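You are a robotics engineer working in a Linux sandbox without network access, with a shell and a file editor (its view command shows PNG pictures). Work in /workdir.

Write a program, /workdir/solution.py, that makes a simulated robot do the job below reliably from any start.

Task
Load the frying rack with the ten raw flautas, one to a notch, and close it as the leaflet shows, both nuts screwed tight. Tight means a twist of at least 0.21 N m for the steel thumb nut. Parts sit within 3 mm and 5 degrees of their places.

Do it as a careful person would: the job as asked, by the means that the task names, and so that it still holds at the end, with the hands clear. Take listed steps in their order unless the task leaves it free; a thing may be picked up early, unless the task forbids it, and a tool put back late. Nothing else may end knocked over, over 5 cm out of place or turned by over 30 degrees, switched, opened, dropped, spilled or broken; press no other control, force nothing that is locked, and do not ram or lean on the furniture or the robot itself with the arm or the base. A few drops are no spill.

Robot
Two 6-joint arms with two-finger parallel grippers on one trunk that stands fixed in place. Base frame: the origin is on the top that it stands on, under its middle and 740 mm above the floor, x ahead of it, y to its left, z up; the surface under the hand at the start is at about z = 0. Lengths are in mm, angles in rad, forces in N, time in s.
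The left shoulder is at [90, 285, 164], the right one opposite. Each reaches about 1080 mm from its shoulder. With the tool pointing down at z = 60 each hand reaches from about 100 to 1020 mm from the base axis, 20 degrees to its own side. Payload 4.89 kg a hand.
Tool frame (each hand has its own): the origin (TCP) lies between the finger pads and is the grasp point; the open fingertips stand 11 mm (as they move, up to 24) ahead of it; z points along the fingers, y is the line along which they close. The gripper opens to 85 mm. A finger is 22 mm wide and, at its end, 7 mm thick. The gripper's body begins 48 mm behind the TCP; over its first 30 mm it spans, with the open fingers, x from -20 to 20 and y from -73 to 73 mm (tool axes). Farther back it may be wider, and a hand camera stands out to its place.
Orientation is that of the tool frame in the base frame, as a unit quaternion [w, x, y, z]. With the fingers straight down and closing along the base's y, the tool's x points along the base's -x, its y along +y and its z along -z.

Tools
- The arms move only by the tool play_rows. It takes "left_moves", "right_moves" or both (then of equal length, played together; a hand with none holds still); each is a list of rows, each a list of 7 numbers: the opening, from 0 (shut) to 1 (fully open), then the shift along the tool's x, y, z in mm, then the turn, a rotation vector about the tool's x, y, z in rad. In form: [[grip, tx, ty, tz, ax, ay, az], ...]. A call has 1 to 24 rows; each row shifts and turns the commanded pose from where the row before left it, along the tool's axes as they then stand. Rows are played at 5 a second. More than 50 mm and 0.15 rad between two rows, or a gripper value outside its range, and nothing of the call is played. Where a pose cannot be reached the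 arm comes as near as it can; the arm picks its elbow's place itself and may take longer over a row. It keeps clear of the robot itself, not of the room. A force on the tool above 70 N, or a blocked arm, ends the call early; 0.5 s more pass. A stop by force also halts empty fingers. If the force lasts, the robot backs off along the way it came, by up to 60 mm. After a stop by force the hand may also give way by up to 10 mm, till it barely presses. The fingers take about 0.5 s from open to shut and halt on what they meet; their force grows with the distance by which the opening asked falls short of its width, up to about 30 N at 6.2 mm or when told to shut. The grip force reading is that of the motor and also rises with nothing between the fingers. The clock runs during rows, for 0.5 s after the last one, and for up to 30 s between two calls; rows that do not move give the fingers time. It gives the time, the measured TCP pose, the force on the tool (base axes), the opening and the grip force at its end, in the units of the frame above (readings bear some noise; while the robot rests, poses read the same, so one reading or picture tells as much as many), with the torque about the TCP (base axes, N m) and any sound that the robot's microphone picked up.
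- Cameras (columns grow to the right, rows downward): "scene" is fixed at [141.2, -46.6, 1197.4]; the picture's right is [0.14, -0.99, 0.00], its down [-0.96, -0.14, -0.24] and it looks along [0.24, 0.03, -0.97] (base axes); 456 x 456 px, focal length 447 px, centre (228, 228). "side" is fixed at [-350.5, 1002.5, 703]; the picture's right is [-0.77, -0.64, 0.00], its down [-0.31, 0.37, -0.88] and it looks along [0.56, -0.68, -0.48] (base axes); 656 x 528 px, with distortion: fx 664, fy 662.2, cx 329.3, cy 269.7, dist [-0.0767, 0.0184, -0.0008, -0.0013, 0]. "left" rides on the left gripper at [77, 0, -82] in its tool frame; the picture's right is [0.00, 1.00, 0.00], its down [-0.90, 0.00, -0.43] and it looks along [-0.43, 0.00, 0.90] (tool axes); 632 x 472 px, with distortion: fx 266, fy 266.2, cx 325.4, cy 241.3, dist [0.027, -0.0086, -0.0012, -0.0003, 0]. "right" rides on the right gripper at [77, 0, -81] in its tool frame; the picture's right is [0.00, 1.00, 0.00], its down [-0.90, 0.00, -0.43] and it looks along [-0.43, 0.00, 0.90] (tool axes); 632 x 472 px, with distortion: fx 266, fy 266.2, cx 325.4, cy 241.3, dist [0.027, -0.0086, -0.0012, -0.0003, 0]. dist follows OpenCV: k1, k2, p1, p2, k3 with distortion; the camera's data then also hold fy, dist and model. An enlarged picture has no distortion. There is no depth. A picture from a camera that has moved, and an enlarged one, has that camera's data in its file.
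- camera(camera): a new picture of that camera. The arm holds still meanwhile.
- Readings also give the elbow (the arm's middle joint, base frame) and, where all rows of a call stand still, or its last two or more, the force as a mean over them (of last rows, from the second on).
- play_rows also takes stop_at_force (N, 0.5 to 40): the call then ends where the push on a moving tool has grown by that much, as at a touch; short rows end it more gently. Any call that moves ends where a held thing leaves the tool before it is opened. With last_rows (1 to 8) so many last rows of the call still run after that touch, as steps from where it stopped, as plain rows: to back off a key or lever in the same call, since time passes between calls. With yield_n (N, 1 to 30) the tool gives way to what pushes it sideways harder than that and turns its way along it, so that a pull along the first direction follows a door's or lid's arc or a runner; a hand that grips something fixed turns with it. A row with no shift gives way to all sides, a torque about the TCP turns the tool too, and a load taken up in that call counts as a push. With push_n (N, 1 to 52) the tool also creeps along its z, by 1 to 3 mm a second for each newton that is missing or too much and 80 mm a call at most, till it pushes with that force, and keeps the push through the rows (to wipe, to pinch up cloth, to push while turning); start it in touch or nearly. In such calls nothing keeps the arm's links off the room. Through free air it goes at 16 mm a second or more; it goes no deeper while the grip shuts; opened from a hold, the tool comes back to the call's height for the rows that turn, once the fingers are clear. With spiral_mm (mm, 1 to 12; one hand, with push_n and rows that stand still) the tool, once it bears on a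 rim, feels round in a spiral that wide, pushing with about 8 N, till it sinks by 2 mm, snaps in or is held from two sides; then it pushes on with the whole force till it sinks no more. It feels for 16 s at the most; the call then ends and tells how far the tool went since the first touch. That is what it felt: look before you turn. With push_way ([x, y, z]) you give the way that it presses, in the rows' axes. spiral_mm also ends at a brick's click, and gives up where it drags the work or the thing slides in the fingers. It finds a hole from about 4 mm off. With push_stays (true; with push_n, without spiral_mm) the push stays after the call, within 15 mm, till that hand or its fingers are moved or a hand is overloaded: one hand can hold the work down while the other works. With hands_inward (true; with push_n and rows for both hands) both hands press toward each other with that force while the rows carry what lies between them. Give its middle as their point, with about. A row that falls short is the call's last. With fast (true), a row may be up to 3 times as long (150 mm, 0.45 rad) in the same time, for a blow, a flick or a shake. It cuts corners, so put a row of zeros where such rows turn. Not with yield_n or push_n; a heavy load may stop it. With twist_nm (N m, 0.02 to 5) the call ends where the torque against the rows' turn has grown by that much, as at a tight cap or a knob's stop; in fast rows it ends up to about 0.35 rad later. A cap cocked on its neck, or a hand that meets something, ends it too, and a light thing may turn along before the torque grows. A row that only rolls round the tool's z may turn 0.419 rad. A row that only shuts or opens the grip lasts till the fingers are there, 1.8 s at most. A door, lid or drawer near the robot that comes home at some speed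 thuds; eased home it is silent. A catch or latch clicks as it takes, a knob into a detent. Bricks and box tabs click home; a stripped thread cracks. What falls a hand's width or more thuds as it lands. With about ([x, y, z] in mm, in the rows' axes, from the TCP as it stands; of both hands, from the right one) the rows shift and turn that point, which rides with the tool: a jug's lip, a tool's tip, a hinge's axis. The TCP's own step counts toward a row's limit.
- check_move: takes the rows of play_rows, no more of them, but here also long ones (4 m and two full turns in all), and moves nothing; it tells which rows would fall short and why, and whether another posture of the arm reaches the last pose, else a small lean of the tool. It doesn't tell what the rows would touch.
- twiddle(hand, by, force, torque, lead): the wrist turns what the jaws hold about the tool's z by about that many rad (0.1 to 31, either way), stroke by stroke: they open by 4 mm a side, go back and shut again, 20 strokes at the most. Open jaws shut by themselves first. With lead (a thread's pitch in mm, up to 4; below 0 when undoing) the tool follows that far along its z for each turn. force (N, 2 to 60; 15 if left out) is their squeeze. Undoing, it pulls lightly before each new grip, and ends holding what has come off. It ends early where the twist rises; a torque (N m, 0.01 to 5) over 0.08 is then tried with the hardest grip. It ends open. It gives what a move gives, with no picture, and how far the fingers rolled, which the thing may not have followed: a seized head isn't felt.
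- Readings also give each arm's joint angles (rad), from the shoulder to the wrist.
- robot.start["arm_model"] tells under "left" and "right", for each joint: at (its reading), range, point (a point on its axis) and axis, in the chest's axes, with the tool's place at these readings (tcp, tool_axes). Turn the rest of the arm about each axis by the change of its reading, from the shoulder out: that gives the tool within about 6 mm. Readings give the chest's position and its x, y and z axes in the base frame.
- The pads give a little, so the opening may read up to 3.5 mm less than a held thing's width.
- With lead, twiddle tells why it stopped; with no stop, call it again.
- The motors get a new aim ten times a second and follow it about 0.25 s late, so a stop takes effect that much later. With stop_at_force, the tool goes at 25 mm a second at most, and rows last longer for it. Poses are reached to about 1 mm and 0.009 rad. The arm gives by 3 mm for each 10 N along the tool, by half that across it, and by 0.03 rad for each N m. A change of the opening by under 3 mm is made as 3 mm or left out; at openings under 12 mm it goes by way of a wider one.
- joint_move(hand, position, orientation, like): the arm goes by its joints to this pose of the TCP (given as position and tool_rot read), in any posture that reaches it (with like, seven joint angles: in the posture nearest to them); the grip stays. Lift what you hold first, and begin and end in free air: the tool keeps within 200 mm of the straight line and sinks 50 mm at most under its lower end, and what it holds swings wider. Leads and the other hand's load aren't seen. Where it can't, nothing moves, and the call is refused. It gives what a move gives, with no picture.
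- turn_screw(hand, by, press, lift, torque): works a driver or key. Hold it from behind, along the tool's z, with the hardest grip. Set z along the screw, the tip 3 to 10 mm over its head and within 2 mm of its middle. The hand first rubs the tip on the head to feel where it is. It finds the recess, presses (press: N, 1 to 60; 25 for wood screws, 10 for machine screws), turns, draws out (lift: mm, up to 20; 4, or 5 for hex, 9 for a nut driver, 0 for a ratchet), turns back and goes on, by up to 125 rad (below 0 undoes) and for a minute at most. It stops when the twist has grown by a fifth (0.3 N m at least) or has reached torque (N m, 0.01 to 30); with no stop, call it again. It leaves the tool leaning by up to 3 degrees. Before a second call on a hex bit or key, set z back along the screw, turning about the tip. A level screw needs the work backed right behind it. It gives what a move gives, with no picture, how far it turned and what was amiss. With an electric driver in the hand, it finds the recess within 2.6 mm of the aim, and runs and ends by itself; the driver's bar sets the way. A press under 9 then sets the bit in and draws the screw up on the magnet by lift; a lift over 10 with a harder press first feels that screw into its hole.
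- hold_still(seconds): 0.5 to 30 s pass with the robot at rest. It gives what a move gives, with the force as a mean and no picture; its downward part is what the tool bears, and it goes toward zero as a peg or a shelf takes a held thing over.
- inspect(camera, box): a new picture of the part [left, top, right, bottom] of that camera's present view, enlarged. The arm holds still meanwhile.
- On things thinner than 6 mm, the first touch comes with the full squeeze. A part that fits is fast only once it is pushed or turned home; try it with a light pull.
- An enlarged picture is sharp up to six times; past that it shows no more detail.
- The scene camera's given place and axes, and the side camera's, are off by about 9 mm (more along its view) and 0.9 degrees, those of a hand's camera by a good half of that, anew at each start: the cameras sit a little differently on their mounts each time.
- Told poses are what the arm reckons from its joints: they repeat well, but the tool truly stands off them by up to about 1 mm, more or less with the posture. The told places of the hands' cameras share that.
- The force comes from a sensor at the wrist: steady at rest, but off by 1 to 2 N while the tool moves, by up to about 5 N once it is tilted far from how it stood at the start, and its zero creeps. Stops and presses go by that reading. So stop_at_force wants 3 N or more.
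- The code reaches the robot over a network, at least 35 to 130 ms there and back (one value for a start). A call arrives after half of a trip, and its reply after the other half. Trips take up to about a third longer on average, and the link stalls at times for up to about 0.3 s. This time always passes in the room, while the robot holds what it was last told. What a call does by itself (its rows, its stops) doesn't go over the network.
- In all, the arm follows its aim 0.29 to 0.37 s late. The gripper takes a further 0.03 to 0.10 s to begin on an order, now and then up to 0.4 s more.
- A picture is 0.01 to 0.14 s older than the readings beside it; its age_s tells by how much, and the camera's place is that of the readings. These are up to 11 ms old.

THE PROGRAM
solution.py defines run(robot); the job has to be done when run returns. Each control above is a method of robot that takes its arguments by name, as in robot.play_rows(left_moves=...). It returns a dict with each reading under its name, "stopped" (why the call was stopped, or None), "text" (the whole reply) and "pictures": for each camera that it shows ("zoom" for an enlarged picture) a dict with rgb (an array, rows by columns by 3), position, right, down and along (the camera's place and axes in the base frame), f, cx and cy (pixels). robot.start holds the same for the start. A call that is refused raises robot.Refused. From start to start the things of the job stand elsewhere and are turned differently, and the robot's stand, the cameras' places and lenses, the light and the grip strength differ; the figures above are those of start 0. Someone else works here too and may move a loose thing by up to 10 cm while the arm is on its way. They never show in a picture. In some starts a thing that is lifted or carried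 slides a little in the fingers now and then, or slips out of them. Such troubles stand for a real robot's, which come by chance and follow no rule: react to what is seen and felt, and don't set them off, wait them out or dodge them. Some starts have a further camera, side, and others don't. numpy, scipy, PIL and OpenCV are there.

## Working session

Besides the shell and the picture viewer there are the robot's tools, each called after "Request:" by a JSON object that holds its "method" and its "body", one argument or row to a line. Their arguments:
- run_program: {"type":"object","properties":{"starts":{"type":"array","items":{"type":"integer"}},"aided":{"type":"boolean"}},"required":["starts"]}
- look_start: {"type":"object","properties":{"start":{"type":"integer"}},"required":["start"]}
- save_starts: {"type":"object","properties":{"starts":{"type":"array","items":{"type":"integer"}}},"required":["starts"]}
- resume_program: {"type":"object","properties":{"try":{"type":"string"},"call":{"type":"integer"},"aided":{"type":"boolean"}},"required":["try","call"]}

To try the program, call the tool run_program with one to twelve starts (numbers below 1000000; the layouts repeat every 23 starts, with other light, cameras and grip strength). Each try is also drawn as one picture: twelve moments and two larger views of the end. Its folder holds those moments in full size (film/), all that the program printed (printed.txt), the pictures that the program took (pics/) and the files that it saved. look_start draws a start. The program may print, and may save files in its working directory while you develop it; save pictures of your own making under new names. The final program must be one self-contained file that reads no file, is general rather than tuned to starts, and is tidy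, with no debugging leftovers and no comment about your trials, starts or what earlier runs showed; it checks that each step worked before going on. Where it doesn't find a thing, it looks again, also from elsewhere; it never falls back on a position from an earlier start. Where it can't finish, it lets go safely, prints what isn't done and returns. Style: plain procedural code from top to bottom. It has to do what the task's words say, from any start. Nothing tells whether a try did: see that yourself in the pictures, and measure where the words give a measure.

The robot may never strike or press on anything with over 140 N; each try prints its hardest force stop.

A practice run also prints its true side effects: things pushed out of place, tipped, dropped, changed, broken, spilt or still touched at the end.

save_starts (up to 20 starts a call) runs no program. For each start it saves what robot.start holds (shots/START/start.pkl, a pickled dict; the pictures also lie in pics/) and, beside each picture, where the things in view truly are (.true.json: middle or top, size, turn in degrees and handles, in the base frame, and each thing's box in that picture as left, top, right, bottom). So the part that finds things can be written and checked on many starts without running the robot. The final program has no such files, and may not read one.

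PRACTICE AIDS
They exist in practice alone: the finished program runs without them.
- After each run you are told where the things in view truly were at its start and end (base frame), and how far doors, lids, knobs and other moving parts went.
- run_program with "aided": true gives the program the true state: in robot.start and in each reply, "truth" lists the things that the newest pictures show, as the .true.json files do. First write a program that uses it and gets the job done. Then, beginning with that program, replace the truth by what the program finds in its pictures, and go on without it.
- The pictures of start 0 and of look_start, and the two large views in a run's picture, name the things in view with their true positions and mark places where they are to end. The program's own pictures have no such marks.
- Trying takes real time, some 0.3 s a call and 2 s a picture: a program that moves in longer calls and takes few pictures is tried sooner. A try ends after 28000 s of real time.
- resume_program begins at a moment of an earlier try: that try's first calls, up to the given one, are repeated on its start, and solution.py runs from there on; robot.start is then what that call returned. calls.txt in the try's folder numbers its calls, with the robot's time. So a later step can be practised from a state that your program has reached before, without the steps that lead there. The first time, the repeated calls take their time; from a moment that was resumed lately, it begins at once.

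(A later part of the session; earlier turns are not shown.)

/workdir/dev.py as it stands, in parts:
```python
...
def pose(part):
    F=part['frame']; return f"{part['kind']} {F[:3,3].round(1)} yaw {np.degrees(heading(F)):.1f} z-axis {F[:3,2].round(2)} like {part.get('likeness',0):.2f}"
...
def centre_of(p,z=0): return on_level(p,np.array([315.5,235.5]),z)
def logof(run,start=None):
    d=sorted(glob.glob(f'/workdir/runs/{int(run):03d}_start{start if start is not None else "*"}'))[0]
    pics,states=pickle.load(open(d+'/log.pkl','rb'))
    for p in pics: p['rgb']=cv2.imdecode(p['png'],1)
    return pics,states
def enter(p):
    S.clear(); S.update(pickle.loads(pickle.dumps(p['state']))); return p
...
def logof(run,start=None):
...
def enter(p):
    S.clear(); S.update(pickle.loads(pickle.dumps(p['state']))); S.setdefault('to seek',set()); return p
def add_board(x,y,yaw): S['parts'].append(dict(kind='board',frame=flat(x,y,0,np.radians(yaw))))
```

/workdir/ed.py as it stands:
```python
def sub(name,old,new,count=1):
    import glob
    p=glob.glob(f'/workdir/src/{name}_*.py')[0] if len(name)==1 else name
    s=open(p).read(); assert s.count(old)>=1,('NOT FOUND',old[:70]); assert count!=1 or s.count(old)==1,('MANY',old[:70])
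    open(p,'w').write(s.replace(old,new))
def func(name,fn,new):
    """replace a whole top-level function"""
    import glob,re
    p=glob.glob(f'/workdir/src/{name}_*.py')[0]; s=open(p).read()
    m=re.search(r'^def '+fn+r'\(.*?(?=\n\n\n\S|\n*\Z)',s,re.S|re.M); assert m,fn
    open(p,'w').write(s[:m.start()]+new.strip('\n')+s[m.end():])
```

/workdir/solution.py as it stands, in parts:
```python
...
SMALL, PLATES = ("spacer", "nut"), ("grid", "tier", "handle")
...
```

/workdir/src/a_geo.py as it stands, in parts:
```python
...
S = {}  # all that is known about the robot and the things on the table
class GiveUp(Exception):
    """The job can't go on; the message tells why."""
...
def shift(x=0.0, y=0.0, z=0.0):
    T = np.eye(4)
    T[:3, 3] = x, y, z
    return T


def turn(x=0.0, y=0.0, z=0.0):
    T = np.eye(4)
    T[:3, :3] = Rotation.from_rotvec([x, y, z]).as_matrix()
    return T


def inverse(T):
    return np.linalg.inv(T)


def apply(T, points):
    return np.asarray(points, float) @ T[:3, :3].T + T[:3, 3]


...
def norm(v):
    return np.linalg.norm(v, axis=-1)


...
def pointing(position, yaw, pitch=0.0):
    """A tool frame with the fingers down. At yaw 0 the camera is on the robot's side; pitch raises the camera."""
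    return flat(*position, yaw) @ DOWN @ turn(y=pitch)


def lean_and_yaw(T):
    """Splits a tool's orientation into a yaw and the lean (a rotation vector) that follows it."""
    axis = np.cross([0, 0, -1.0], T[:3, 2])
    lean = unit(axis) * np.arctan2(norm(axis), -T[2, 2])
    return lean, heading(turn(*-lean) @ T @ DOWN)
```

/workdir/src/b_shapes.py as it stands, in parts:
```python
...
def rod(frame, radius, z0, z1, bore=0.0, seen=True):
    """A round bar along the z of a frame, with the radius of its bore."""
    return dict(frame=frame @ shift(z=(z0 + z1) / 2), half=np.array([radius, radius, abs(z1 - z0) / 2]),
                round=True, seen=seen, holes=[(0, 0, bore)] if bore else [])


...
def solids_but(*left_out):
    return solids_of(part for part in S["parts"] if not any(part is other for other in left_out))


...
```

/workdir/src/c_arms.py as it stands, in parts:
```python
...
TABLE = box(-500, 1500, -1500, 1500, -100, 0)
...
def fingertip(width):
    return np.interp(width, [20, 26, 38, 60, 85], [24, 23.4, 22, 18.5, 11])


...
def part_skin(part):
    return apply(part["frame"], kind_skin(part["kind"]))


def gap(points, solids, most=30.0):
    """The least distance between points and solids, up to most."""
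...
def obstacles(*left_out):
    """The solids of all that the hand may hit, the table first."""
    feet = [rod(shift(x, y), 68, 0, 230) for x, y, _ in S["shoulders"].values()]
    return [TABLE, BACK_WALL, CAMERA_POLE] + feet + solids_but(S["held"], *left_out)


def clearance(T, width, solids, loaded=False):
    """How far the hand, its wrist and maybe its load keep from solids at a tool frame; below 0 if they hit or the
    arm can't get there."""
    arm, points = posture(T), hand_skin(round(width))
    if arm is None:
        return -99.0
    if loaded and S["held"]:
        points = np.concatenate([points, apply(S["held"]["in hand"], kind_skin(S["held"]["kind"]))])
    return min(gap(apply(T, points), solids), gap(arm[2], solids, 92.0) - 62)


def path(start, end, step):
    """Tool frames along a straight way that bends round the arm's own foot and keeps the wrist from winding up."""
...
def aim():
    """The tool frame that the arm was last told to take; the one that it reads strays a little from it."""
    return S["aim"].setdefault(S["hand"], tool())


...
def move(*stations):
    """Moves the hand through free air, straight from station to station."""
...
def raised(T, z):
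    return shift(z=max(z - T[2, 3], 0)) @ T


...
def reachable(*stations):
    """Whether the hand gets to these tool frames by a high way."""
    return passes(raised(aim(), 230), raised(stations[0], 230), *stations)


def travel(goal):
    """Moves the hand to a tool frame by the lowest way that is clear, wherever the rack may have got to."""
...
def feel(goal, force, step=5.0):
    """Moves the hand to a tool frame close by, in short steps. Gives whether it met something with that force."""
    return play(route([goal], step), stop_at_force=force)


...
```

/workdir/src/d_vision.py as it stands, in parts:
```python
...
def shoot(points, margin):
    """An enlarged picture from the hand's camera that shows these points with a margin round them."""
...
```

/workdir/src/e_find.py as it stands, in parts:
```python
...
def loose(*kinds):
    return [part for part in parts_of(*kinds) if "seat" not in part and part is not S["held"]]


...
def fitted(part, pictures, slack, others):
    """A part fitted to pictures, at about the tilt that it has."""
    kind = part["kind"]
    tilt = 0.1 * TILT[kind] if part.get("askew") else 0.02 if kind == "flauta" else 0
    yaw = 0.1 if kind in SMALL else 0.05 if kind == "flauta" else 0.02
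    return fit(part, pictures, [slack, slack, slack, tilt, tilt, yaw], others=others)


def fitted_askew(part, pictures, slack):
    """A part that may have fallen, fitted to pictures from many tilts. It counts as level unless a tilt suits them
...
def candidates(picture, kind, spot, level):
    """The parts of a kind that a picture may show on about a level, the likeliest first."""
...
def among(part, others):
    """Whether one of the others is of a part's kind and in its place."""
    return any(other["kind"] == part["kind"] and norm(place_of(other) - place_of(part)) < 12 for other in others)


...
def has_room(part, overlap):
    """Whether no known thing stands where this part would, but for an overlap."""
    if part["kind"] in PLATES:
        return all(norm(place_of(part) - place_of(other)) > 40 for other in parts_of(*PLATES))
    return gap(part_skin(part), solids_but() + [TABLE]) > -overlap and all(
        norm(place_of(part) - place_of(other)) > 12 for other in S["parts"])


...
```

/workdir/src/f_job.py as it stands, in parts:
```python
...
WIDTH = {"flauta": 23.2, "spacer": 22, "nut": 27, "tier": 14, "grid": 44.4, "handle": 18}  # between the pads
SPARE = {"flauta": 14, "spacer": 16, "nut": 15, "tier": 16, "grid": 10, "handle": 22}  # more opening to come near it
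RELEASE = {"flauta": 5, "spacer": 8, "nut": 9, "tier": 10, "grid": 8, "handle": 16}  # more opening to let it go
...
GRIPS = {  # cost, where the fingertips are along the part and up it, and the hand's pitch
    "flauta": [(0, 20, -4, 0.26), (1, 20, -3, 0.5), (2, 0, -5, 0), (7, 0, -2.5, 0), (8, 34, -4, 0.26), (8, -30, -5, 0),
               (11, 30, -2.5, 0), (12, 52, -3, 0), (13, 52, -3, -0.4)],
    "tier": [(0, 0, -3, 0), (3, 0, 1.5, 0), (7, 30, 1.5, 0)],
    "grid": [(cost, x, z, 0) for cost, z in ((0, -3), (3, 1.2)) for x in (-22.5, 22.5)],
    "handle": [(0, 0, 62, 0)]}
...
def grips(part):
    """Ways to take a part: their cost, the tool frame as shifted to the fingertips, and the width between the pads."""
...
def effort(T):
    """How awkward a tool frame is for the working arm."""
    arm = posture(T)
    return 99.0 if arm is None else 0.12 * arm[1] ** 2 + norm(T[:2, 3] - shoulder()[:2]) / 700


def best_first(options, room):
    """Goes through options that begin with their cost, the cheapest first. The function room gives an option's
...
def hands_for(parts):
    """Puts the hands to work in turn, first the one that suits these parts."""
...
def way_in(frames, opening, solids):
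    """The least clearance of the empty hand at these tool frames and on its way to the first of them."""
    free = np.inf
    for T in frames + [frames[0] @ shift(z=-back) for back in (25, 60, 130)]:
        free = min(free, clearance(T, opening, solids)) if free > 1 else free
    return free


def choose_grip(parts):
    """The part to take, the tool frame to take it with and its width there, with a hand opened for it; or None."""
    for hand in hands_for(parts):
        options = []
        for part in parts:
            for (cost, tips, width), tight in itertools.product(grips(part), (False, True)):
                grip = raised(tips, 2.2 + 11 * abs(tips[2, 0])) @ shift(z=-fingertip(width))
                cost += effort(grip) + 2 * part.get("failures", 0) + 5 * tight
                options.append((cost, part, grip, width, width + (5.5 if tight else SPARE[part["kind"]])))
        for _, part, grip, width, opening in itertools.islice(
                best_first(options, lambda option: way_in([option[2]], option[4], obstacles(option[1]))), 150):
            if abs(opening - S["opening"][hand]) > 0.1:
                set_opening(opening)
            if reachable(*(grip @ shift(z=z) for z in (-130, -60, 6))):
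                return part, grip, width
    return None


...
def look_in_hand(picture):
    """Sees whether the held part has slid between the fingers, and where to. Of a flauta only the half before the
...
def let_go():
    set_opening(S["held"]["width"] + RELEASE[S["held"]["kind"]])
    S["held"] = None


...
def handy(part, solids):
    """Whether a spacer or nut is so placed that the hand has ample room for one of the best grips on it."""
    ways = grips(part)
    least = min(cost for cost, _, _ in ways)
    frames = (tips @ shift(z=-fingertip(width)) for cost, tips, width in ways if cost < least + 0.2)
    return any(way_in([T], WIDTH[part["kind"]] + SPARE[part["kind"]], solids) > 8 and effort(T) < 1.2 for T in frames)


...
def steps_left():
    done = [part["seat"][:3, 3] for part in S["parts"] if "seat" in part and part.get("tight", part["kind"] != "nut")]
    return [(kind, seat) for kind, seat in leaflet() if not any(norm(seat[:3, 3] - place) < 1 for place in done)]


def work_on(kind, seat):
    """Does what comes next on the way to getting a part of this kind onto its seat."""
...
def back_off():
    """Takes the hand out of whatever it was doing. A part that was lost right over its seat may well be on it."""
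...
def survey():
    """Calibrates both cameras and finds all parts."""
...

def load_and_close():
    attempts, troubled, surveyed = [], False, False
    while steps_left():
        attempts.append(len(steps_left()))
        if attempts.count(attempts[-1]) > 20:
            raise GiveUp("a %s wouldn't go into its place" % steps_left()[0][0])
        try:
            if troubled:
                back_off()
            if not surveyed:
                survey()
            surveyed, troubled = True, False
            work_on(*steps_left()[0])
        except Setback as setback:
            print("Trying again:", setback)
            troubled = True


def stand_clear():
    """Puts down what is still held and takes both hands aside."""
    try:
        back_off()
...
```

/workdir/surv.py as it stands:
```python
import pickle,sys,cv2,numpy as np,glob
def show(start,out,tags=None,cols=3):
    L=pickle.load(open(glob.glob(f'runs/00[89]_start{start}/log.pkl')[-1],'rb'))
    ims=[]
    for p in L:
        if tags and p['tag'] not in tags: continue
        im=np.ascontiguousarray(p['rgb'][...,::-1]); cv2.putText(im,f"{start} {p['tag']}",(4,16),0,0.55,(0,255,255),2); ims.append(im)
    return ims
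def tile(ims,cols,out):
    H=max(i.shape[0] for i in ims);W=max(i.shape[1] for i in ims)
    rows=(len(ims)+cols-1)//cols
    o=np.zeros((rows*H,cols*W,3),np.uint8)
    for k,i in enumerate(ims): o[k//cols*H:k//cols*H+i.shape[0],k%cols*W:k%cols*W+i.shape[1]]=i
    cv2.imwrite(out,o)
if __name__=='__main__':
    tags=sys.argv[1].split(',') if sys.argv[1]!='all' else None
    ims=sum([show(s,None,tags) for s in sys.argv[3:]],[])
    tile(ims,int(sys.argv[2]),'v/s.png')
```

```bash
cd /workdir; cat hooks.py; echo ------; cat stress.py; echo ------; cat res.py; echo ------; cat ed.py; echo -----; cat build.py; cat lg.sh br.sh; cat dev.py; cat /tmp/t3.py
```

```text
# ======== development hooks (not part of the final program)
import base64, pickle, time, traceback, zlib
np.set_printoptions(precision=2, suppress=True, linewidth=200)
DEV = dict(calls=0, pics=[], states={}, depth=0, log=open("log.txt", "w"), t0=time.time())
def say(*a):
    print("[%d t=%.0f w=%.0f]" % (DEV["calls"], S.get("reading", {}).get("t", 0), time.time() - DEV["t0"]), "  " * DEV["depth"], *a, file=DEV["log"], flush=True)
def brief(v):
    if isinstance(v, dict) and "kind" in v:
        F = v["frame"]
        return "%s%s yaw%.1f z%s L%.2f" % (v["kind"], F[:3, 3].round(1), np.degrees(heading(F)), F[:3, 2].round(3), v.get("likeness", 0))
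    if isinstance(v, dict) and "rgb" in v: return "pic%s" % v.get("n")
    if isinstance(v, np.ndarray) and v.shape == (4, 4):
        lean, yaw = lean_and_yaw(v)
        return "T%s yaw%.2f lean%s" % (v[:3, 3].round(1), yaw, lean[:2].round(3)) if v[2, 2] < 0 else "F%s" % v[:3, 3].round(1)
    if isinstance(v, (list, tuple)): return "[" + ", ".join(brief(x) for x in v[:3]) + ("..%d" % len(v) if len(v) > 3 else "") + "]"
    if callable(v): return "fn"
    if isinstance(v, (float, np.floating)): return "%.2f" % v
    return str(v)[:60]
def logged(name, after=None, enter=True):
    inner = globals()[name]
    def wrapper(*a, **k):
        if enter: say(name, *map(brief, a))
        DEV["depth"] += 1
        try:
            r = inner(*a, **k)
        except Exception as e:
            DEV["depth"] -= 1; say(name, "raised", type(e).__name__, e); raise
        DEV["depth"] -= 1
        if after: say(name, "->", after(r, *a))
        return r
    globals()[name] = wrapper
def snapshot():
    return pickle.loads(pickle.dumps({k: v for k, v in S.items() if k not in ("robot", "reading", "lens")}))
_call, _shoot, _fill, _run, _fit, _likeness = call, shoot, work_on, run, fit, likeness
DEV["fits"] = []
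def fit(*a, **k):
    r = _fit(*a, **k); DEV["fits"] = DEV["fits"][-3:] + [r]; return r
def likeness(picture, part, *a):
    r = _likeness(picture, part, *a)
    if "play" in part: DEV["L"] = r
    return r
def call(name, **k):
    DEV["calls"] += 1
    r = _call(name, **k)
    if name in ("twiddle",) or "spiral_mm" in k or "push_n" in k: say(name, {a: b for a, b in k.items() if "moves" not in a and a != "hand"}, {a: b for a, b in r.items() if not a.startswith(("left_", "right_", "chest")) and a not in ("text", "t", "pictures")}, tool()[:3, 3], reading("force"), reading("wrist_torque"), reading("width"))
    elif r.get("stopped"): "changed by as much" in r["stopped"] or say("STOP", r["stopped"][:200], tool()[:3, 3], reading("force"))
    for key in r:
        if "fall short" in key and DEV.get("verbose"): say(r[key][-170:])
        if "sound" in key or "hear" in key: say("SOUND", key, r[key])
    return r
def shoot(*a):
    p = _shoot(*a); p["n"] = len(DEV["pics"])
    DEV["pics"].append(dict({k: p[k] for k in ("tool", "frame", "f", "centre", "hands", "n")}, png=cv2.imencode(".png", p["rgb"])[1], state=snapshot(), call=DEV["calls"], width=float(reading("width"))))
    return p
def work_on(kind, seat, *a):
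    DEV["states"][DEV["calls"]] = snapshot(); say("==== FILL", kind, seat[:3, 3])
    _fill(kind, seat, *a)
state = lambda r, *a: "%s at %s F%s M%s w%.1f g%.1f" % (r, tool()[:3, 3].round(1), reading("force"), reading("wrist_torque"), reading("width"), reading("grip_force"))
logged("find_rack", lambda r: brief(S["rack"]))
logged("calibrate", lambda r: "%s %s %s" % (S["mount"][S["hand"]][:3, 3], 1000 * rotvec(S["mount"][S["hand"]]), brief(S["rack"])))
logged("look_at", lambda r, *a: "%s %s" % (brief(r), a[0]), False)
logged("candidates", lambda r, p, k, s, l: "%s %s: %s" % (k, l, " ".join("%s%.2f" % (place_of(q).round(), q["likeness"]) for q in sorted(r, key=lambda q: -q["likeness"])[:12])), False)
logged("choose_grip", lambda r, *a: S["hand"] + " " + brief(r), False)
_note = note
def note(part, *a):
    k = len(DEV["pics"]); r = _note(part, *a)
    if len(DEV["pics"]) > k: say("note", brief(part), "->", r, [brief(f) for f in DEV["fits"][-2:]])
    return r
logged("refit", lambda r, part, pics, s: "%s %s %s" % (r, brief(pics), brief(part)), False)
logged("follow_rack", lambda r, p, *s: "%s %s L%.2f" % (brief(p), brief(S["rack"])[:-19], DEV["L"]), False)
logged("look_in_hand", lambda r, p: "%s %s %s rot%s kept %.2f slid %.2f %s" % (r, brief(p), S["held"]["in hand"][:3, 3], (1000 * S["held"]["in hand"][:3, 2]).round(), DEV["fits"][-2]["likeness"], DEV["fits"][-1]["likeness"], (inverse(tool()) @ DEV["fits"][-1]["frame"])[:3, 3]), False)
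logged("choose_seat", lambda r, *a: brief(r), False)
logged("feel", lambda r, *a: "%s err%s" % (state(r), tool()[:3, 3] - a[0][:3, 3]), False)
logged("set_opening", lambda r, *a: "%s %s" % (a[0], state(r)), False)
logged("sits", lambda r, p, s: "%s %s L%.2f %s" % (r, p["kind"], s["likeness"], (inverse(p["frame"]) @ s["frame"])[:3, 3]), False)
logged("screw_on", lambda r, n: "rise %.1f stopped %s tight %s L%.2f" % (n["rise"], n["stopped"], n.get("tight"), DEV["fits"][-1]["likeness"]), False)
logged("slide_down", lambda r, seat, *a: "height %.1f" % height_over(seat), False)
_play = play
def play(frames, **k):
    r = _play(frames, **k)
    if len(frames) == 11 and not k and norm(frames[0][:3, 3] - frames[-1][:3, 3]) < 0.01: say("rub", state(r), tool()[:3, 3] - frames[-1][:3, 3])
    return r
logged("travel", lambda r, g: brief(g), False)
for _n in ("drag", "set_down", "back_off", "forget", "put_in"): logged(_n)
def run(robot):
    try:
        main(robot) if "main" in globals() else _run(robot)
    except Exception:
        say(traceback.format_exc()); print(traceback.format_exc()[-600:])
    for part in S["parts"]: say("END", brief(part), "seated" if "seat" in part else "")
    DEV["states"][DEV["calls"]] = snapshot()
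    pickle.dump((DEV["pics"], DEV["states"]), open("log.pkl", "wb"))
def resume(robot, packed):
    S.update(pickle.loads(zlib.decompress(base64.b64decode(packed))), robot=robot, reading=robot.start)
    S["lens"] = {h: dict(rgb=np.zeros((472, 632, 3)), f=266.0, cx=325.4, cy=241.3) for h in SIDE}
------
# dev only: lets parts fall on the way to the rack, to practise the recovery
CHANCE = dict(flauta=0.4, spacer=0.5, nut=0.7, tier=1, grid=1, handle=1)
SKIP = ()
def stress(robot):
    global travel, screw_on, leaflet, search
    rng, _travel, done = np.random.default_rng(int(robot.start["pictures"]["left"]["rgb"].sum())), travel, set()
    def travel(goal):
        part = S["held"]
        key = part and "bound for" in part and tuple(part["bound for"][:3, 3].round())
        if key and key not in done and norm((S["rack"]["frame"] @ part["bound for"] - goal @ part["in hand"])[:2, 3]) < 1:
            done.add(key)
            if rng.random() < CHANCE[part["kind"]]:
                way = path(raised(aim(), goal[2, 3] - 15), shift(z=-15) @ goal, 10.0)
                share = rng.uniform(0.05, 1)
                _travel(way[int(share * len(way))])
                say("DROP", brief(part), "share %.2f" % share)
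                opening = S["opening"][S["hand"]]
                set_opening(part["width"] + 8); set_opening(opening); play([])
        _travel(goal)
    def screw_on(nut):
        twiddle(3); nut["tight"] = True; move(over_seat(nut, nut["seat"], 70))
    _leaflet, _search = leaflet, search
    leaflet = lambda: [s for s in _leaflet() if s[0] not in SKIP]
    search = lambda kinds, *a: None if kinds[0] in SKIP else _search(kinds, *a)
def main(robot):
    stress(robot); _run(robot)
------
"""res.py run start call [main.py]: builds solution.py that resumes with the state saved at that call"""
import sys,pickle,glob,base64,zlib,subprocess
run,start,call=sys.argv[1:4]
d=glob.glob(f'/workdir/runs/{int(run):03d}_start{start}')[0]
pics,states=pickle.load(open(d+'/log.pkl','rb'))
if call=='?': print({k:sum('seat' in p for p in v['parts']) for k,v in states.items()}); sys.exit()
st=states[int(call)]; st.setdefault('aim',{}); st.setdefault('to confirm',[]); st.setdefault('rack is','known'); [p.setdefault('placings',1) for p in st['parts'] if 'seat' in p]; st.setdefault('floor',dict(left=0.2,right=0.9))
packed=base64.b64encode(zlib.compress(pickle.dumps(st))).decode()
body=open(sys.argv[4]).read() if len(sys.argv)>4 else '''def go():
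    global survey
    survey = lambda: None
    load_and_close(); stand_clear()
'''
open('/tmp/resume.py','w').write(body+f'\ndef main(robot):\n    resume(robot, "{packed}")\n    DEV["calls"] = {call}\n    go()\n')
subprocess.run(['python3','/workdir/build.py','hooks.py','/tmp/resume.py'],cwd='/workdir')
------
def sub(name,old,new,count=1):
    import glob
    p=glob.glob(f'/workdir/src/{name}_*.py')[0] if len(name)==1 else name
    s=open(p).read(); assert s.count(old)>=1,('NOT FOUND',old[:70]); assert count!=1 or s.count(old)==1,('MANY',old[:70])
    open(p,'w').write(s.replace(old,new))
def func(name,fn,new):
    """replace a whole top-level function"""
    import glob,re
    p=glob.glob(f'/workdir/src/{name}_*.py')[0]; s=open(p).read()
    m=re.search(r'^def '+fn+r'\(.*?(?=\n\n\n\S|\n*\Z)',s,re.S|re.M); assert m,fn
    open(p,'w').write(s[:m.start()]+new.strip('\n')+s[m.end():])
-----
"""build.py [main]  -> solution.py; with a main file also the dev hooks"""
import glob,sys
parts=[open(f).read().strip('\n') for f in sorted(glob.glob('/workdir/src/[a-y]_*.py'))]
for extra in sys.argv[1:]: parts.append(open(extra).read().strip('\n'))
open('/workdir/solution.py','w').write('\n\n\n'.join(parts)+'\n')
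print(sum(p.count('\n')+3 for p in parts),'lines')
#!/bin/bash
# lg.sh run start [from to]
f=$(ls -d /workdir/runs/$(printf %03d $1)_start$2)/log.txt
sed -E 's/ t=[0-9]+ w=[0-9]+\] +/] /; s/ +/ /g; s/\[ /[/g; s/ z\[0\. 0\. 1\.\]//g' $f | cut -c1-${W:-190} | sed -n "${3:-1},${4:-\$}p"
#!/bin/bash
# br.sh run start fromcall tocall
W=${W:-185} ./lg.sh $1 $2 | awk -v a=$3 -v b=$4 '{n=substr($1,2)+0} n>=a&&n<=b' | grep -vE "${X:-travel|sits -> True|follow_rack|look_at|back_off|put_in F|choose_seat}" | sed -E 's/ M\[[^]]*\]//; s/ err\[[^]]*\]//; s/ kept .*//'
"""offline helpers: exec the modules, load pictures, draw overlays"""
import glob,pickle,sys,time
for f in sorted(glob.glob('/workdir/src/[a-y]_*.py')): exec(compile(open(f).read(),f,'exec'))
from surv import tile
np.set_printoptions(precision=2,suppress=True,linewidth=170)
def raw(p,c=np.zeros(6)):
    T=np.eye(4); T[:3,:3]=Rotation.from_matrix(np.stack([p['right'],p['down'],p['along']],1)).as_matrix(); T[:3,3]=p['position']
    return (dict(rgb=p['rgb'],frame=T@shift(*c[:3])@turn(*c[3:]),f=p['f'],centre=np.array([p['cx'],p['cy']])-0.5,hands=[],tag=p.get('tag')))
def survey_pics(start):
    return {p['tag']:p for p in pickle.load(open(sorted(glob.glob(f'/workdir/runs/00[89]_start{start}/log.pkl'))[-1],'rb'))}
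def overlay(pic,parts,others=(),gamma=0.7,show=None,text='',scale=1):
    im=np.ascontiguousarray((255*(pic['rgb'][...,::-1]/255.)**gamma).astype(np.uint8))
    if scale!=1: im=cv2.resize(im,None,fx=scale,fy=scale,interpolation=cv2.INTER_CUBIC)
    P=lambda q: tuple(int(round(v)) for v in (q+0.5)*scale-0.5)
    if show:
        for q in edges(pic,dict(parts[0],kind=show) if parts else dict(kind=show,frame=shift(*centre_of(pic))))['pixels']: u,v=P(q); im[min(v,im.shape[0]-1),min(u,im.shape[1]-1)]=(255,255,0)
    for part in parts:
        pts,w=seen_outline(pic,part,others)
        if not len(pts): continue
        m=match(pic,part,pts,w)[1]; ok=abs(m)<1.7*leeway(pic,part)
        for q,o in zip(project(pic,pts),ok): cv2.circle(im,P(q),1,(0,255,0) if o else (255,0,255),-1)
        cv2.putText(im,f"{part['kind'][:3]} {likeness(pic,part,others):.2f}",P(project(pic,part['frame'][:3,3])+[12,-12]),0,0.45,(0,255,255),1)
    cv2.putText(im,text,(4,16),0,0.55,(0,255,255),2)
    return im
def pose(part):
    F=part['frame']; return f"{part['kind']} {F[:3,3].round(1)} yaw {np.degrees(heading(F)):.1f} z-axis {F[:3,2].round(2)} like {part.get('likeness',0):.2f}"
def calibrated(s,run='010'):
    r,LOG=pickle.load(open(f'/workdir/runs/{run}_start{s}/log.pkl','rb')); cal=pickle.load(open(f'/workdir/v/cal{s}.pkl','rb'))
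    out=[]
    for p in LOG:
        x=cal[p['hand']]; out.append(dict(p,frame=p['tool']@CAMERA@shift(*x[:3])@turn(*x[3:6])))
    return dict(r,frame=flat(*cal['right'][6:10])),out
def centre_of(p,z=0): return on_level(p,np.array([315.5,235.5]),z)
def logof(run,start=None):
    d=sorted(glob.glob(f'/workdir/runs/{int(run):03d}_start{start if start is not None else "*"}'))[0]
    pics,states=pickle.load(open(d+'/log.pkl','rb'))
    for p in pics: p['rgb']=cv2.imdecode(p['png'],1)
    return pics,states
def enter(p):
    S.clear(); S.update(pickle.loads(pickle.dumps(p['state']))); return p
def ortho(p,F,u0,u1,v0,v1,res,grid=10,gamma=0.8):
    """rectify onto the x-y plane of frame F (x to the right, y up)"""
    X,Y=np.meshgrid(np.arange(u0,u1,res),np.arange(v1,v0,-res))
    uv=project(p,apply(F,np.stack([X,Y,0*X],-1).reshape(-1,3))).reshape(*X.shape,2).astype(np.float32)
    im=cv2.remap(np.ascontiguousarray((255*(p['rgb'][...,::-1]/255.)**gamma).astype(np.uint8)),uv[...,0],uv[...,1],cv2.INTER_CUBIC)
    for x in np.arange(np.ceil(u0/grid)*grid,u1,grid):
        for y in np.arange(np.ceil(v0/grid)*grid,v1,grid): cv2.circle(im,(int(round((x-u0)/res)),int(round((v1-y)/res))),1,(0,255,0),-1)
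        if round(x/grid)%2==0: cv2.putText(im,'%d'%x,(int((x-u0)/res)-8,12),0,0.4,(0,255,255),1)
    for y in np.arange(np.ceil(v0/grid)*grid,v1,grid):
        if round(y/grid)%2==0: cv2.putText(im,'%d'%y,(0,int((v1-y)/res)+4),0,0.4,(0,255,255),1)
    return im
class Lazy:
    """the pictures of a try, loaded one at a time"""
    def __init__(self,d): self.d=d; self.n=len(glob.glob(d+'/[0-9]*.pkl'))
    def __len__(self): return self.n
    def __getitem__(self,i):
        if isinstance(i,slice): return (self[k] for k in range(*i.indices(self.n)))
        if i>=self.n: raise IndexError
        p=pickle.load(open(f'{self.d}/{i%self.n}.pkl','rb')); p['rgb']=cv2.imdecode(p.pop('png'),1); return p
def logof(run,start=None):
    import os
    d=sorted(glob.glob(f'/workdir/runs/{int(run):03d}_start{start if start is not None else "*"}'))[0]
    c='/tmp/cache/'+d.split('/')[-1]
    if not os.path.exists(c+'/states.pkl'):
        os.makedirs(c,exist_ok=True); pics,states=pickle.load(open(d+'/log.pkl','rb'))
        for i,p in enumerate(pics): pickle.dump(p,open(f'{c}/{i}.pkl','wb'))
        pickle.dump(states,open(c+'/states.pkl','wb')); del pics
    return Lazy(c),pickle.load(open(c+'/states.pkl','rb'))
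def enter(p):
    S.clear(); S.update(pickle.loads(pickle.dumps(p['state']))); S.setdefault('to seek',set()); return p
def add_board(x,y,yaw): S['parts'].append(dict(kind='board',frame=flat(x,y,0,np.radians(yaw))))
exec(open('/workdir/dev.py').read())
def case(run,start,a,views,kind,level,board=None,n=4):
    pics,_=logof(run,start); p=enter(pics[a])
    if board: add_board(*board)
    def known(p):
        if kind in SMALL: p['known']=[q for q in parts_of('base','flauta',*PLATES) if in_view(p,project(p,part_skin(q))).any()]
        return p
    known(p); t=time.time(); spot=centre_of(p)*[1,1,0]
    f=candidates(p,kind,spot,level); print('==',run,start,a,kind,'%.1fs'%(time.time()-t),len(f))
    d=[]
    for q in f:
        if has_room(q) and not among(q,d): d.append(q)
    for q in d[:n]:
        t=time.time(); l=fitted_askew(q,[p],3); print('  ',pose(q),'\n       ->',pose(l),'%.1fs'%(time.time()-t))
    best=None
    for v in views:
        t=time.time(); V=known(pics[v]); b=fitted_askew(d[0],[p,V],6); print('   view',v,pose(b),b['askew'],[round(likeness(x,b,covers(kind)),2) for x in (p,V)],'%.1fs'%(time.time()-t)); best=best or b
    return best,pics
if __name__=='__main__':
    case(26,147,55,[56],'spacer',0)
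    case(26,154,9,[10],'spacer',0)
    b,pics=case(26,141,21,[22],'flauta',8,(361,370,0))
    for ks,sl in (([23],4),([23,24],1.5)):
        b=fitted(b,[pics[k] for k in ks],sl,solids_but()); print('      refit',ks,pose(b))
    case(26,154,102,[103],'flauta',8,(361.4,281.3,1.6))
    b,pics=case(26,139,290,[291],'grid',20)
    for ks,sl in (([292],4),([292,293],1.5)):
        b=fitted(b,[pics[k] for k in ks],sl,solids_but()); print('      refit',ks,pose(b))
    case(26,147,725,[726],'tier',20)
```

```bash
cd /workdir; diff src_old3/f_job.py src/f_job.py; ls runs; ls runs/026* | head -30
```

```text
6a7,12
> GRIPS = {  # cost, where the fingertips are along the part and up it, and the hand's pitch
>     "flauta": [(0, 20, -4, 0.26), (1, 20, -3, 0.5), (2, 0, -5, 0), (7, 0, -2.5, 0), (8, 34, -4, 0.26), (8, -30, -5, 0),
>                (11, 30, -2.5, 0), (12, 52, -3, 0), (13, 52, -3, -0.4)],
>     "tier": [(0, 0, -3, 0), (3, 0, 1.5, 0), (7, 30, 1.5, 0)],
>     "grid": [(cost, x, z, 0) for cost, z in ((0, -3), (3, 1.2)) for x in (-22.5, 22.5)],
>     "handle": [(0, 0, 62, 0)]}
13c19
<         return reading("grip_force") > 1.5 or reading("width") > 22.7
---
>         return reading("grip_force") > 1.5 or reading("width") > S["opening"][S["hand"]] + 1
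16a23,31
> def shut_on(part):
>     """Shuts the fingers on a part. A flauta is thinner from some sides; the opening is made to suit it."""
>     set_opening(SOFT_GRIP if part["kind"] == "flauta" else 0)
>     while part["kind"] == "flauta" and reading("grip_force") < 3 and S["opening"][S["hand"]] > SOFT_GRIP - 2:
>         opening = S["opening"][S["hand"]] - (5 - reading("grip_force")) / 4.5
>         set_opening(opening + 6)
>         set_opening(opening)
> 
> 
55c70
<     kind = part["kind"]
---
>     kind, frame, rolls = part["kind"], part["frame"], [0]
58,63c73,77
<     ways = {"flauta": [(0, 20, -4, 0.26), (1, 20, -3, 0.5), (2, 34, -4, 0.26), (4, 0, -5, 0), (4, -30, -5, 0),
<                        (7, 0, -2.5, 0), (8, 30, -2.5, 0), (9, 55, -3, 0)],
<             "tier": [(0, 0, -3, 0), (3, 0, 1.5, 0), (7, 30, 1.5, 0)], "handle": [(0, 0, 62, 0)],
<             "grid": [(cost, x, z, 0) for cost, z in ((0, -3), (3, 1.2)) for x in (-22.5, 22.5)]}[kind]
<     ends = [part["frame"] @ turn(z=angle + np.pi / 2 * (kind == "grid")) for angle in (0, np.pi)]
<     return [(cost, end @ pointing([x, 0, z], 0, pitch), WIDTH[kind]) for cost, x, z, pitch in ways for end in ends]
---
>     if kind == "flauta":
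>         frame, rolls = frame @ turn(x=-np.arctan(frame[2, 1] / frame[2, 2])), [0, -0.4, 0.4]
>     ends = [frame @ turn(z=angle + np.pi / 2 * (kind == "grid")) for angle in (0, np.pi)]
>     return [(cost + 12 * abs(roll), end @ turn(x=roll) @ pointing([x, 0, z], 0, pitch), WIDTH[kind])
>             for cost, x, z, pitch in GRIPS[kind] for end in ends for roll in rolls]
166c180
<     set_opening(SOFT_GRIP if kind == "flauta" else 0)
---
>     shut_on(part)
175c189,191
<     part.setdefault("home", part["frame"])
---
>     if kind == "flauta":
>         in_hand = in_hand @ turn(x=np.arctan(in_hand[1, 2] / in_hand[1, 1]))
>     part["taken from"] = part["frame"]
454c470,471
<         search(SMALL if kind in SMALL else PLATES if kind in PLATES else [kind], [kind], True)
---
>         if kind in S["to seek"] or not loose(kind):
>             search(SMALL if kind in SMALL else PLATES if kind in PLATES else [kind], [kind], True)
491c508
<     S["to confirm"], S["rack is"] = [], "lost"
---
>     S["to confirm"], S["to seek"], S["rack is"] = [], set(), "lost"
505,506c522
<     if loose(*PLATES) and missing("tray"):
<         find_tray()
---
>     find_under(loose(*PLATES), "tray")
510a527,528
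>     find_under(loose("flauta"), "board")
>     S["homes"] = [dict(part) for part in loose("flauta", *PLATES)]
003_start0
004_start0
005_start0
006_start0
007_start0
008_start100
008_start101
008_start102
008_start103
008_start92
008_start93
008_start94
008_start95
008_start96
008_start97
008_start98
008_start99
009_start104
009_start105
009_start106
009_start107
009_start108
009_start109
009_start110
009_start111
009_start112
009_start113
009_start114
010_start104
010_start106
010_start108
010_start109
011_start0
012_start0
013_start0
014_start0
015_start0
016_start0
017_start0
018_start0
019_start0
020_start116
020_start127
021_start115
021_start121
021_start128
021_start131
022_start121
023_start121
024_start106
024_start127
024_start128
024_start98
025_start144
025_start150
025_start151
025_start152
026_start139
026_start141
026_start147
026_start154
runs/026_start139:
calls.txt
film
film.png
log.pkl
log.txt
pics
printed.txt
solution.py

runs/026_start141:
calls.txt
film
film.png
log.pkl
log.txt
pics
printed.txt
solution.py

runs/026_start147:
calls.txt
film
film.png
log.pkl
log.txt
pics
printed.txt
solution.py
```

```bash
cd /workdir; cat > /tmp/e1.py <<'EOF'
import sys; sys.path.insert(0,'/workdir')
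from ed import *
func('f','set_down','''
def home_spots(part):
    """Tool frames, with their costs, that put the held flauta or plate where one of its kind has lain."""
    for frame in [home["frame"] for home in S["homes"] if home["kind"] == part["kind"]] + [part["taken from"]]:
        for angle in (0, np.pi):
            T = frame @ turn(z=angle) @ inverse(part["in hand"])
            yield effort(T) + 5 * (norm((frame - part["taken from"])[:3, 3]) < 20) + 5 * (frame is part["taken from"]), T


def set_down():
    """Puts the held part down for a new grip."""
    def room(option):
        T, width = option[1], part["width"] + RELEASE[kind]
        if kind not in SMALL:
            return clearance(shift(z=6) @ T, width, [TABLE] + things, True)
        free = min(5 * clearance(T, width, [TABLE]), clearance(T, width, things, True) - 12)
        return free if free > 1 and handy(dict(part, frame=T @ part["in hand"]), things) else 0

    part, things = S["held"], obstacles()[1:]
    kind = part["kind"]
    look_in_hand(shoot(part_skin(part), 35))
    for _, goal in itertools.islice(best_first((free_spots if kind in SMALL else home_spots)(part), room), 60):
        if reachable(shift(z=60) @ goal, goal, goal @ shift(z=-60)):
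            travel(shift(z=60) @ goal)
            if not feel(shift(z=6) @ goal, 4):
                feel(shift(z=-4) @ goal, 3, step=1.0)
            let_go()
            T = part["frame"]
            if kind in SMALL:
                axis = T[:3, 2] * ([0, 0, 1] if abs(T[2, 2]) > 0.7 else [1, 1, 0])
                T[:3, :3] = Rotation.align_vectors([axis], [T[:3, 2]])[0].as_matrix() @ T[:3, :3]
            part.update(failures=-2, askew=False)
            move(aim() @ shift(z=-60))
            return
    raise GiveUp("there is no free spot for the " + kind)
''')
sub('f','''    """The part to take, the tool frame to take it with and its width there, with a hand opened for it; or None."""
    for hand in hands_for(parts):''','''    """The part to take, the tool frame to take it with and its width there, with a hand opened for it; or None.
    The more setbacks a step has had, the more chance has a say, so that the same grip isn't tried over and over."""
    random = np.random.default_rng(S["setbacks"])
    for hand in hands_for(parts):''')
sub('f','''                cost += effort(grip) + 2 * part.get("failures", 0) + 5 * tight
''','''                cost += effort(grip) + 2 * part.get("failures", 0) + 5 * tight
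                cost += random.uniform(0, 3 * np.clip(S["setbacks"] - 1, 0, 4))
''')
func('f','load_and_close','''
def load_and_close():
    attempts, setbacks, troubled = [], [], False
    while steps_left():
        step = len(steps_left())
        attempts.append(step)
        S["setbacks"] = setbacks.count(step)
        if attempts.count(step) > 20:
            raise GiveUp("a %s wouldn't go into its place" % steps_left()[0][0])
        try:
            if troubled:
                back_off()
            troubled = False
            if "homes" not in S:
                survey()
            work_on(*steps_left()[0])
        except Setback as setback:
            print("Trying again:", setback)
            setbacks.append(step)
            troubled = True
''')
sub('c','''    feet = [rod(shift(x, y), 68, 0, 230) for x, y, _ in S["shoulders"].values()]''','''    feet = [dict(rod(shift(x, y), 68, 0, 230), own=True) for x, y, _ in S["shoulders"].values()]''')
sub('c','''    return min(gap(apply(T, points), solids), gap(arm[2], solids, 92.0) - 62)''','''    return min(gap(apply(T, points), solids), gap(arm[2], [s for s in solids if "own" not in s], 92.0) - 62)''')
sub('f','''    "tier": [(0, 0, -3, 0), (3, 0, 1.5, 0), (7, 30, 1.5, 0)],
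    "grid": [(cost, x, z, 0) for cost, z in ((0, -3), (3, 1.2)) for x in (-22.5, 22.5)],''','''    "tier": [(0, 0, -3, 0), (3, 0, 1.5, 0), (7, 30, 1.5, 0), (8, 0, 1.5, 0.3), (8, 0, 1.5, -0.3)],
    "grid": [(cost, x, z, pitch) for cost, z, pitch in ((0, -3, 0), (3, 1.2, 0), (8, 1.2, 0.3), (8, 1.2, -0.3))
             for x in (-22.5, 22.5)],''')
EOF
python3 /tmp/e1.py
cat > /tmp/t4.py <<'EOF'
exec(open('/workdir/dev.py').read())
def options(part,n=6):
    out=[]
    for (cost,tips,width),tight in itertools.product(grips(part),(False,True)):
        grip=raised(tips,2.2+11*abs(tips[2,0]))@shift(z=-fingertip(width))
        op=width+(5.5 if tight else SPARE[part['kind']])
        out.append((cost+effort(grip)+5*tight,way_in([grip],op,obstacles(part)),tight,lean_and_yaw(grip),grip[:3,3]))
    for o in sorted(out,key=lambda o:o[0])[:n]: print('   cost %.1f room %.1f tight %s'%o[:3],o[3][0],'%.2f'%o[3][1],o[4])
if __name__=='__main__':
    pics,st=logof(26,147); enter(pics[727]); 
    for q in loose('tier'): print(pose(q)); options(q,20)
    print(sorted(st)[-12:], len(pics))
EOF
python3 /tmp/t4.py; W=200 ./lg.sh 26 147 | grep -n "tier" | tail -20
```

```text
tier [ 320.  -428.8   21.8] yaw 100.9 z-axis [-0.09  0.01  1.  ] like 0.71
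   cost 0.4 room 7.6 tight False [-0.01 -0.09 -0.  ] -1.38 [ 318.03 -428.68   42.66]
   cost 1.1 room 7.6 tight False [-0.01 -0.09 -0.  ] 1.76 [ 318.03 -428.68   42.66]
   cost 3.4 room 12.1 tight False [-0.01 -0.09 -0.  ] -1.38 [ 317.62 -428.65   47.14]
   cost 4.1 room 12.1 tight False [-0.01 -0.09 -0.  ] 1.76 [ 317.62 -428.65   47.14]
   cost 5.4 room 7.0 tight True [-0.01 -0.09 -0.  ] -1.38 [ 318.03 -428.68   42.66]
   cost 6.1 room 7.0 tight True [-0.01 -0.09 -0.  ] 1.76 [ 318.03 -428.68   42.66]
   cost 7.4 room 12.8 tight False [-0.01 -0.09 -0.  ] -1.38 [ 323.3  -458.1    47.89]
   cost 8.0 room 11.3 tight False [-0.01 -0.09 -0.  ] 1.76 [ 311.94 -399.2    46.39]
   cost 8.4 room 9.3 tight False [ 0.29 -0.03  0.  ] -1.37 [ 319.06 -435.62   46.25]
   cost 8.4 room 11.5 tight True [-0.01 -0.09 -0.  ] -1.38 [ 317.62 -428.65   47.14]
   cost 9.1 room 11.5 tight True [-0.01 -0.09 -0.  ] 1.76 [ 317.62 -428.65   47.14]
   cost 9.2 room 9.3 tight False [ 0.29 -0.03  0.  ] 1.78 [ 319.06 -435.62   46.25]
   cost 12.4 room 12.2 tight True [-0.01 -0.09 -0.  ] -1.38 [ 323.3  -458.1    47.89]
   cost 13.0 room 10.7 tight True [-0.01 -0.09 -0.  ] 1.76 [ 311.94 -399.2    46.39]
   cost 13.4 room 8.8 tight True [ 0.29 -0.03  0.  ] -1.37 [ 319.06 -435.62   46.25]
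   cost 14.2 room 8.8 tight True [ 0.29 -0.03  0.  ] 1.78 [ 319.06 -435.62   46.25]
   cost 107.0 room -99.0 tight False [-0.3  -0.15 -0.  ] 1.75 [ 316.38 -421.69   45.9 ]
   cost 107.0 room -99.0 tight False [-0.3  -0.15 -0.  ] -1.39 [ 316.38 -421.69   45.9 ]
   cost 112.0 room -99.0 tight True [-0.3  -0.15 -0.  ] 1.75 [ 316.38 -421.69   45.9 ]
   cost 112.0 room -99.0 tight True [-0.3  -0.15 -0.  ] -1.39 [ 316.38 -421.69   45.9 ]
[3528, 3529, 3542, 3554, 3564, 3585, 3597, 3617, 3618, 4353, 4354, 5042] 1134
2987:[3111] put_in raised Setback the tier left the fingers
2989:[3111] forget tier[318.8 -429.4 142. ] yaw100.9 z[-0.01 0. 1. ] L0.77
2990:[3113] ==== FILL tier [0. 0. 43.5]
2993:[3117] candidates -> tier 20: [320. -429. 22.]0.64 [420. -444. 19.]0.61 [420. -417. 20.]0.40 [420. -416. 21.]0.40 [325. -457. 21.]0.38 [327. -469. 21.]0.36
2996:[3121] note tier[319.7 -429.2 22.2] yaw100.9 L0.64 -> True ['tier[319.5 -429.2 21.4] yaw100.9 L0.56', 'tier[320. -428.9 21.7] yaw100.9 z[-0.09 0.01 1. ] L0.72']
3001:[3127] drag tier[320. -428.9 21.7] yaw100.9 z[-0.09 0.01 1. ] L0.72
3002:[3127] forget tier[320. -428.9 21.7] yaw100.9 z[-0.09 0.01 1. ] L0.72
3008:[3135] ==== FILL tier [0. 0. 43.5]
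3011:[3139] candidates -> tier 20: [320. -429. 22.]0.64 [320. -429. 22.]0.64 [421. -444. 19.]0.61 [325. -458. 21.]0.36 [314. -401. 21.]0.35
3014:[3143] note tier[319.7 -429.1 22.3] yaw100.9 L0.64 -> True ['tier[319.5 -429.2 21.2] yaw100.9 L0.57', 'tier[320. -428.9 21.7] yaw100.9 z[-0.09 0.01 1. ] L0.72']
3019:[3149] drag tier[320. -428.9 21.7] yaw100.9 z[-0.09 0.01 1. ] L0.72
3020:[3149] forget tier[320. -428.9 21.7] yaw100.9 z[-0.09 0.01 1. ] L0.72
3026:[3157] ==== FILL tier [0. 0. 43.5]
3029:[3161] candidates -> tier 20: [320. -429. 22.]0.65 [421. -444. 19.]0.61 [420. -416. 20.]0.40 [325. -457. 21.]0.38 [325. -457. 21.]0.38 [327. -468. 21.]0.36
3032:[3165] note tier[319.7 -429.1 22.1] yaw100.9 L0.65 -> True ['tier[319.5 -429.2 21.5] yaw100.9 L0.58', 'tier[320. -428.8 21.8] yaw100.9 z[-0.09 0.01 1. ] L0.71']
3034:[3167] choose_grip -> right [tier[320. -428.8 21.8] yaw100.9 z[-0.09 0.01 1. ] L0.71, T[323.3 -458.1 47.9] yaw-1.38 lean[-0.01 -0.09], 14]
3036:[3170] refit -> True [pic727] tier[320.3 -429. 21.1] yaw100.9 z[-0.1 0.01 0.99] L0.78
3038:[3172] refit -> True [pic727, pic728] tier[320. -429. 21.3] yaw100.9 z[-0.09 0.01 1. ] L0.60
3062:[3196] sits -> True tier L0.73 [0.29 0.07 -0.07]
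4868:[5042] END tier[405.4 -118.9 43.4] yaw-98.9 L0.60 seated
```

```bash
cd /workdir; cat > /tmp/t5.py <<'EOF'
exec(open('/workdir/dev.py').read())
pics,st=logof(25,151)
keys=sorted(st)
reachable=lambda *a: True
for k in keys:
    S.clear(); S.update(pickle.loads(pickle.dumps(st[k]))); 
    left=steps_left()
    if not left or left[0][0]!='flauta' or not loose('flauta') or S['held']: continue
    seat=left[0][1]; part=loose('flauta')[0]; S['hand']='left'; S['held']=part
    out=[]
    for cost,x,z,pitch in GRIPS['flauta']:
        part['in hand']=inverse(pointing([x,0,z],0,pitch)@shift(z=-fingertip(23.2)))
        best=-99
        for a in (0,np.pi):
            goal=S['rack']['frame']@seat@turn(z=a)@inverse(part['in hand'])
            best=max(best,clearance(goal,WIDTH['flauta']+RELEASE['flauta'],obstacles())+1)
        out.append(best)
    print(k,seat[:3,3],np.round(out,1))
print(GRIPS['flauta'])
EOF
python3 /tmp/t5.py
```

```text
62 [-81.    0.   25.5] [ 6.6  4.8  0.   0.  -1.2 -1.9 -1.9  0.5 -1.9]
82 [-40.5   0.   25.5] [ 2.   2.   2.2  2.9 -1.2 -1.  -0.   0.5 -1.7]
83 [-40.5   0.   25.5] [ 2.   2.   2.2  2.9 -1.2 -1.  -0.   0.5 -1.7]
103 [ 0.   0.  25.5] [ 2.   2.   2.2  2.9 -1.2 -1.  -0.   0.5 -1.7]
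104 [ 0.   0.  25.5] [ 2.   2.   2.2  2.9 -1.2 -1.  -0.   0.5 -1.7]
124 [40.5  0.  25.5] [ 2.   2.   2.2  2.9 -1.2 -1.  -0.   0.5 -1.7]
125 [40.5  0.  25.5] [ 2.   2.   2.2  2.9 -1.2 -1.  -0.   0.5 -1.7]
145 [81.   0.  25.5] [ 2.   2.   0.   0.  -1.2 -1.9 -1.9  0.5 -1.9]
146 [81.   0.  25.5] [ 2.   2.   0.   0.  -1.2 -1.9 -1.9  0.5 -1.9]
249 [-81.    0.   63.5] [ 7.2  5.1  0.   0.  -0.9 -1.  -0.5 -0.  -1.7]
250 [-81.    0.   63.5] [ 7.2  5.1  0.   0.  -0.9 -1.  -0.5 -0.  -1.7]
270 [-40.5   0.   63.5] [ 2.   2.   2.2  2.9 -0.9 -1.  -0.5 -0.  -1.7]
271 [-40.5   0.   63.5] [ 2.   2.   2.2  2.9 -0.9 -1.  -0.5 -0.  -1.7]
290 [ 0.   0.  63.5] [ 2.   2.   2.2  2.9 -0.9 -1.  -0.5 -0.  -1.7]
291 [ 0.   0.  63.5] [ 2.   2.   2.2  2.9 -0.9 -1.  -0.5 -0.  -1.7]
310 [40.5  0.  63.5] [ 2.   2.   2.2  2.9 -0.9 -1.  -0.5 -0.  -1.7]
311 [40.5  0.  63.5] [ 2.   2.   2.2  2.9 -0.9 -1.  -0.5 -0.  -1.7]
330 [81.   0.  63.5] [ 2.   2.   0.   0.  -0.9 -1.  -0.5 -0.  -1.7]
331 [81.   0.  63.5] [ 2.   2.   0.   0.  -0.9 -1.  -0.5 -0.  -1.7]
[(0, 20, -4, 0.26), (1, 20, -3, 0.5), (2, 0, -5, 0), (7, 0, -2.5, 0), (8, 34, -4, 0.26), (8, -30, -5, 0), (11, 30, -2.5, 0), (12, 52, -3, 0), (13, 52, -3, -0.4)]
```

```bash
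cd /workdir; cat > /tmp/t6.py <<'EOF'
exec(open('/workdir/dev.py').read())
pics,_=logof(26,141); p=enter(pics[21]); add_board(361,370,0)
spot=centre_of(p)*[1,1,0]
f=candidates(p,'flauta',spot,8)
d=[]
for q in f:
    if has_room(q,8) and not among(q,d): d.append(q)
for q in d[:3]: print(pose(q))
b=fitted_askew(d[0],[p,pics[22]],6); print(pose(b),b['askew'],b['frame'][:3,0],has_room(b,4.5))
for ks,sl in (([23],4),([23,24],1.5)):
    b=fitted(b,[pics[k] for k in ks],sl,solids_but()); print('      refit',ks,pose(b),b['frame'][:3,0])
EOF
python3 /tmp/t6.py
```

```text
flauta [308.7 178.7  15.9] yaw 151.6 z-axis [-0.  0.  1.] like 0.82
flauta [404.8 232.   12.4] yaw 0.2 z-axis [-0. -0.  1.] like 0.59
flauta [237.1  47.   13.1] yaw -0.3 z-axis [ 0. -0.  1.] like 0.53
flauta [308.5 178.5  20.8] yaw 151.4 z-axis [-0.15  0.09  0.99] like 0.85 True [-0.87  0.47 -0.17] True
      refit [23] flauta [308.2 178.7  19.4] yaw 151.2 z-axis [-0.15  0.09  0.98] like 0.85 [-0.86  0.47 -0.18]
      refit [23, 24] flauta [308.5 178.5  19.1] yaw 151.3 z-axis [-0.16  0.09  0.98] like 0.75 [-0.86  0.47 -0.18]
```

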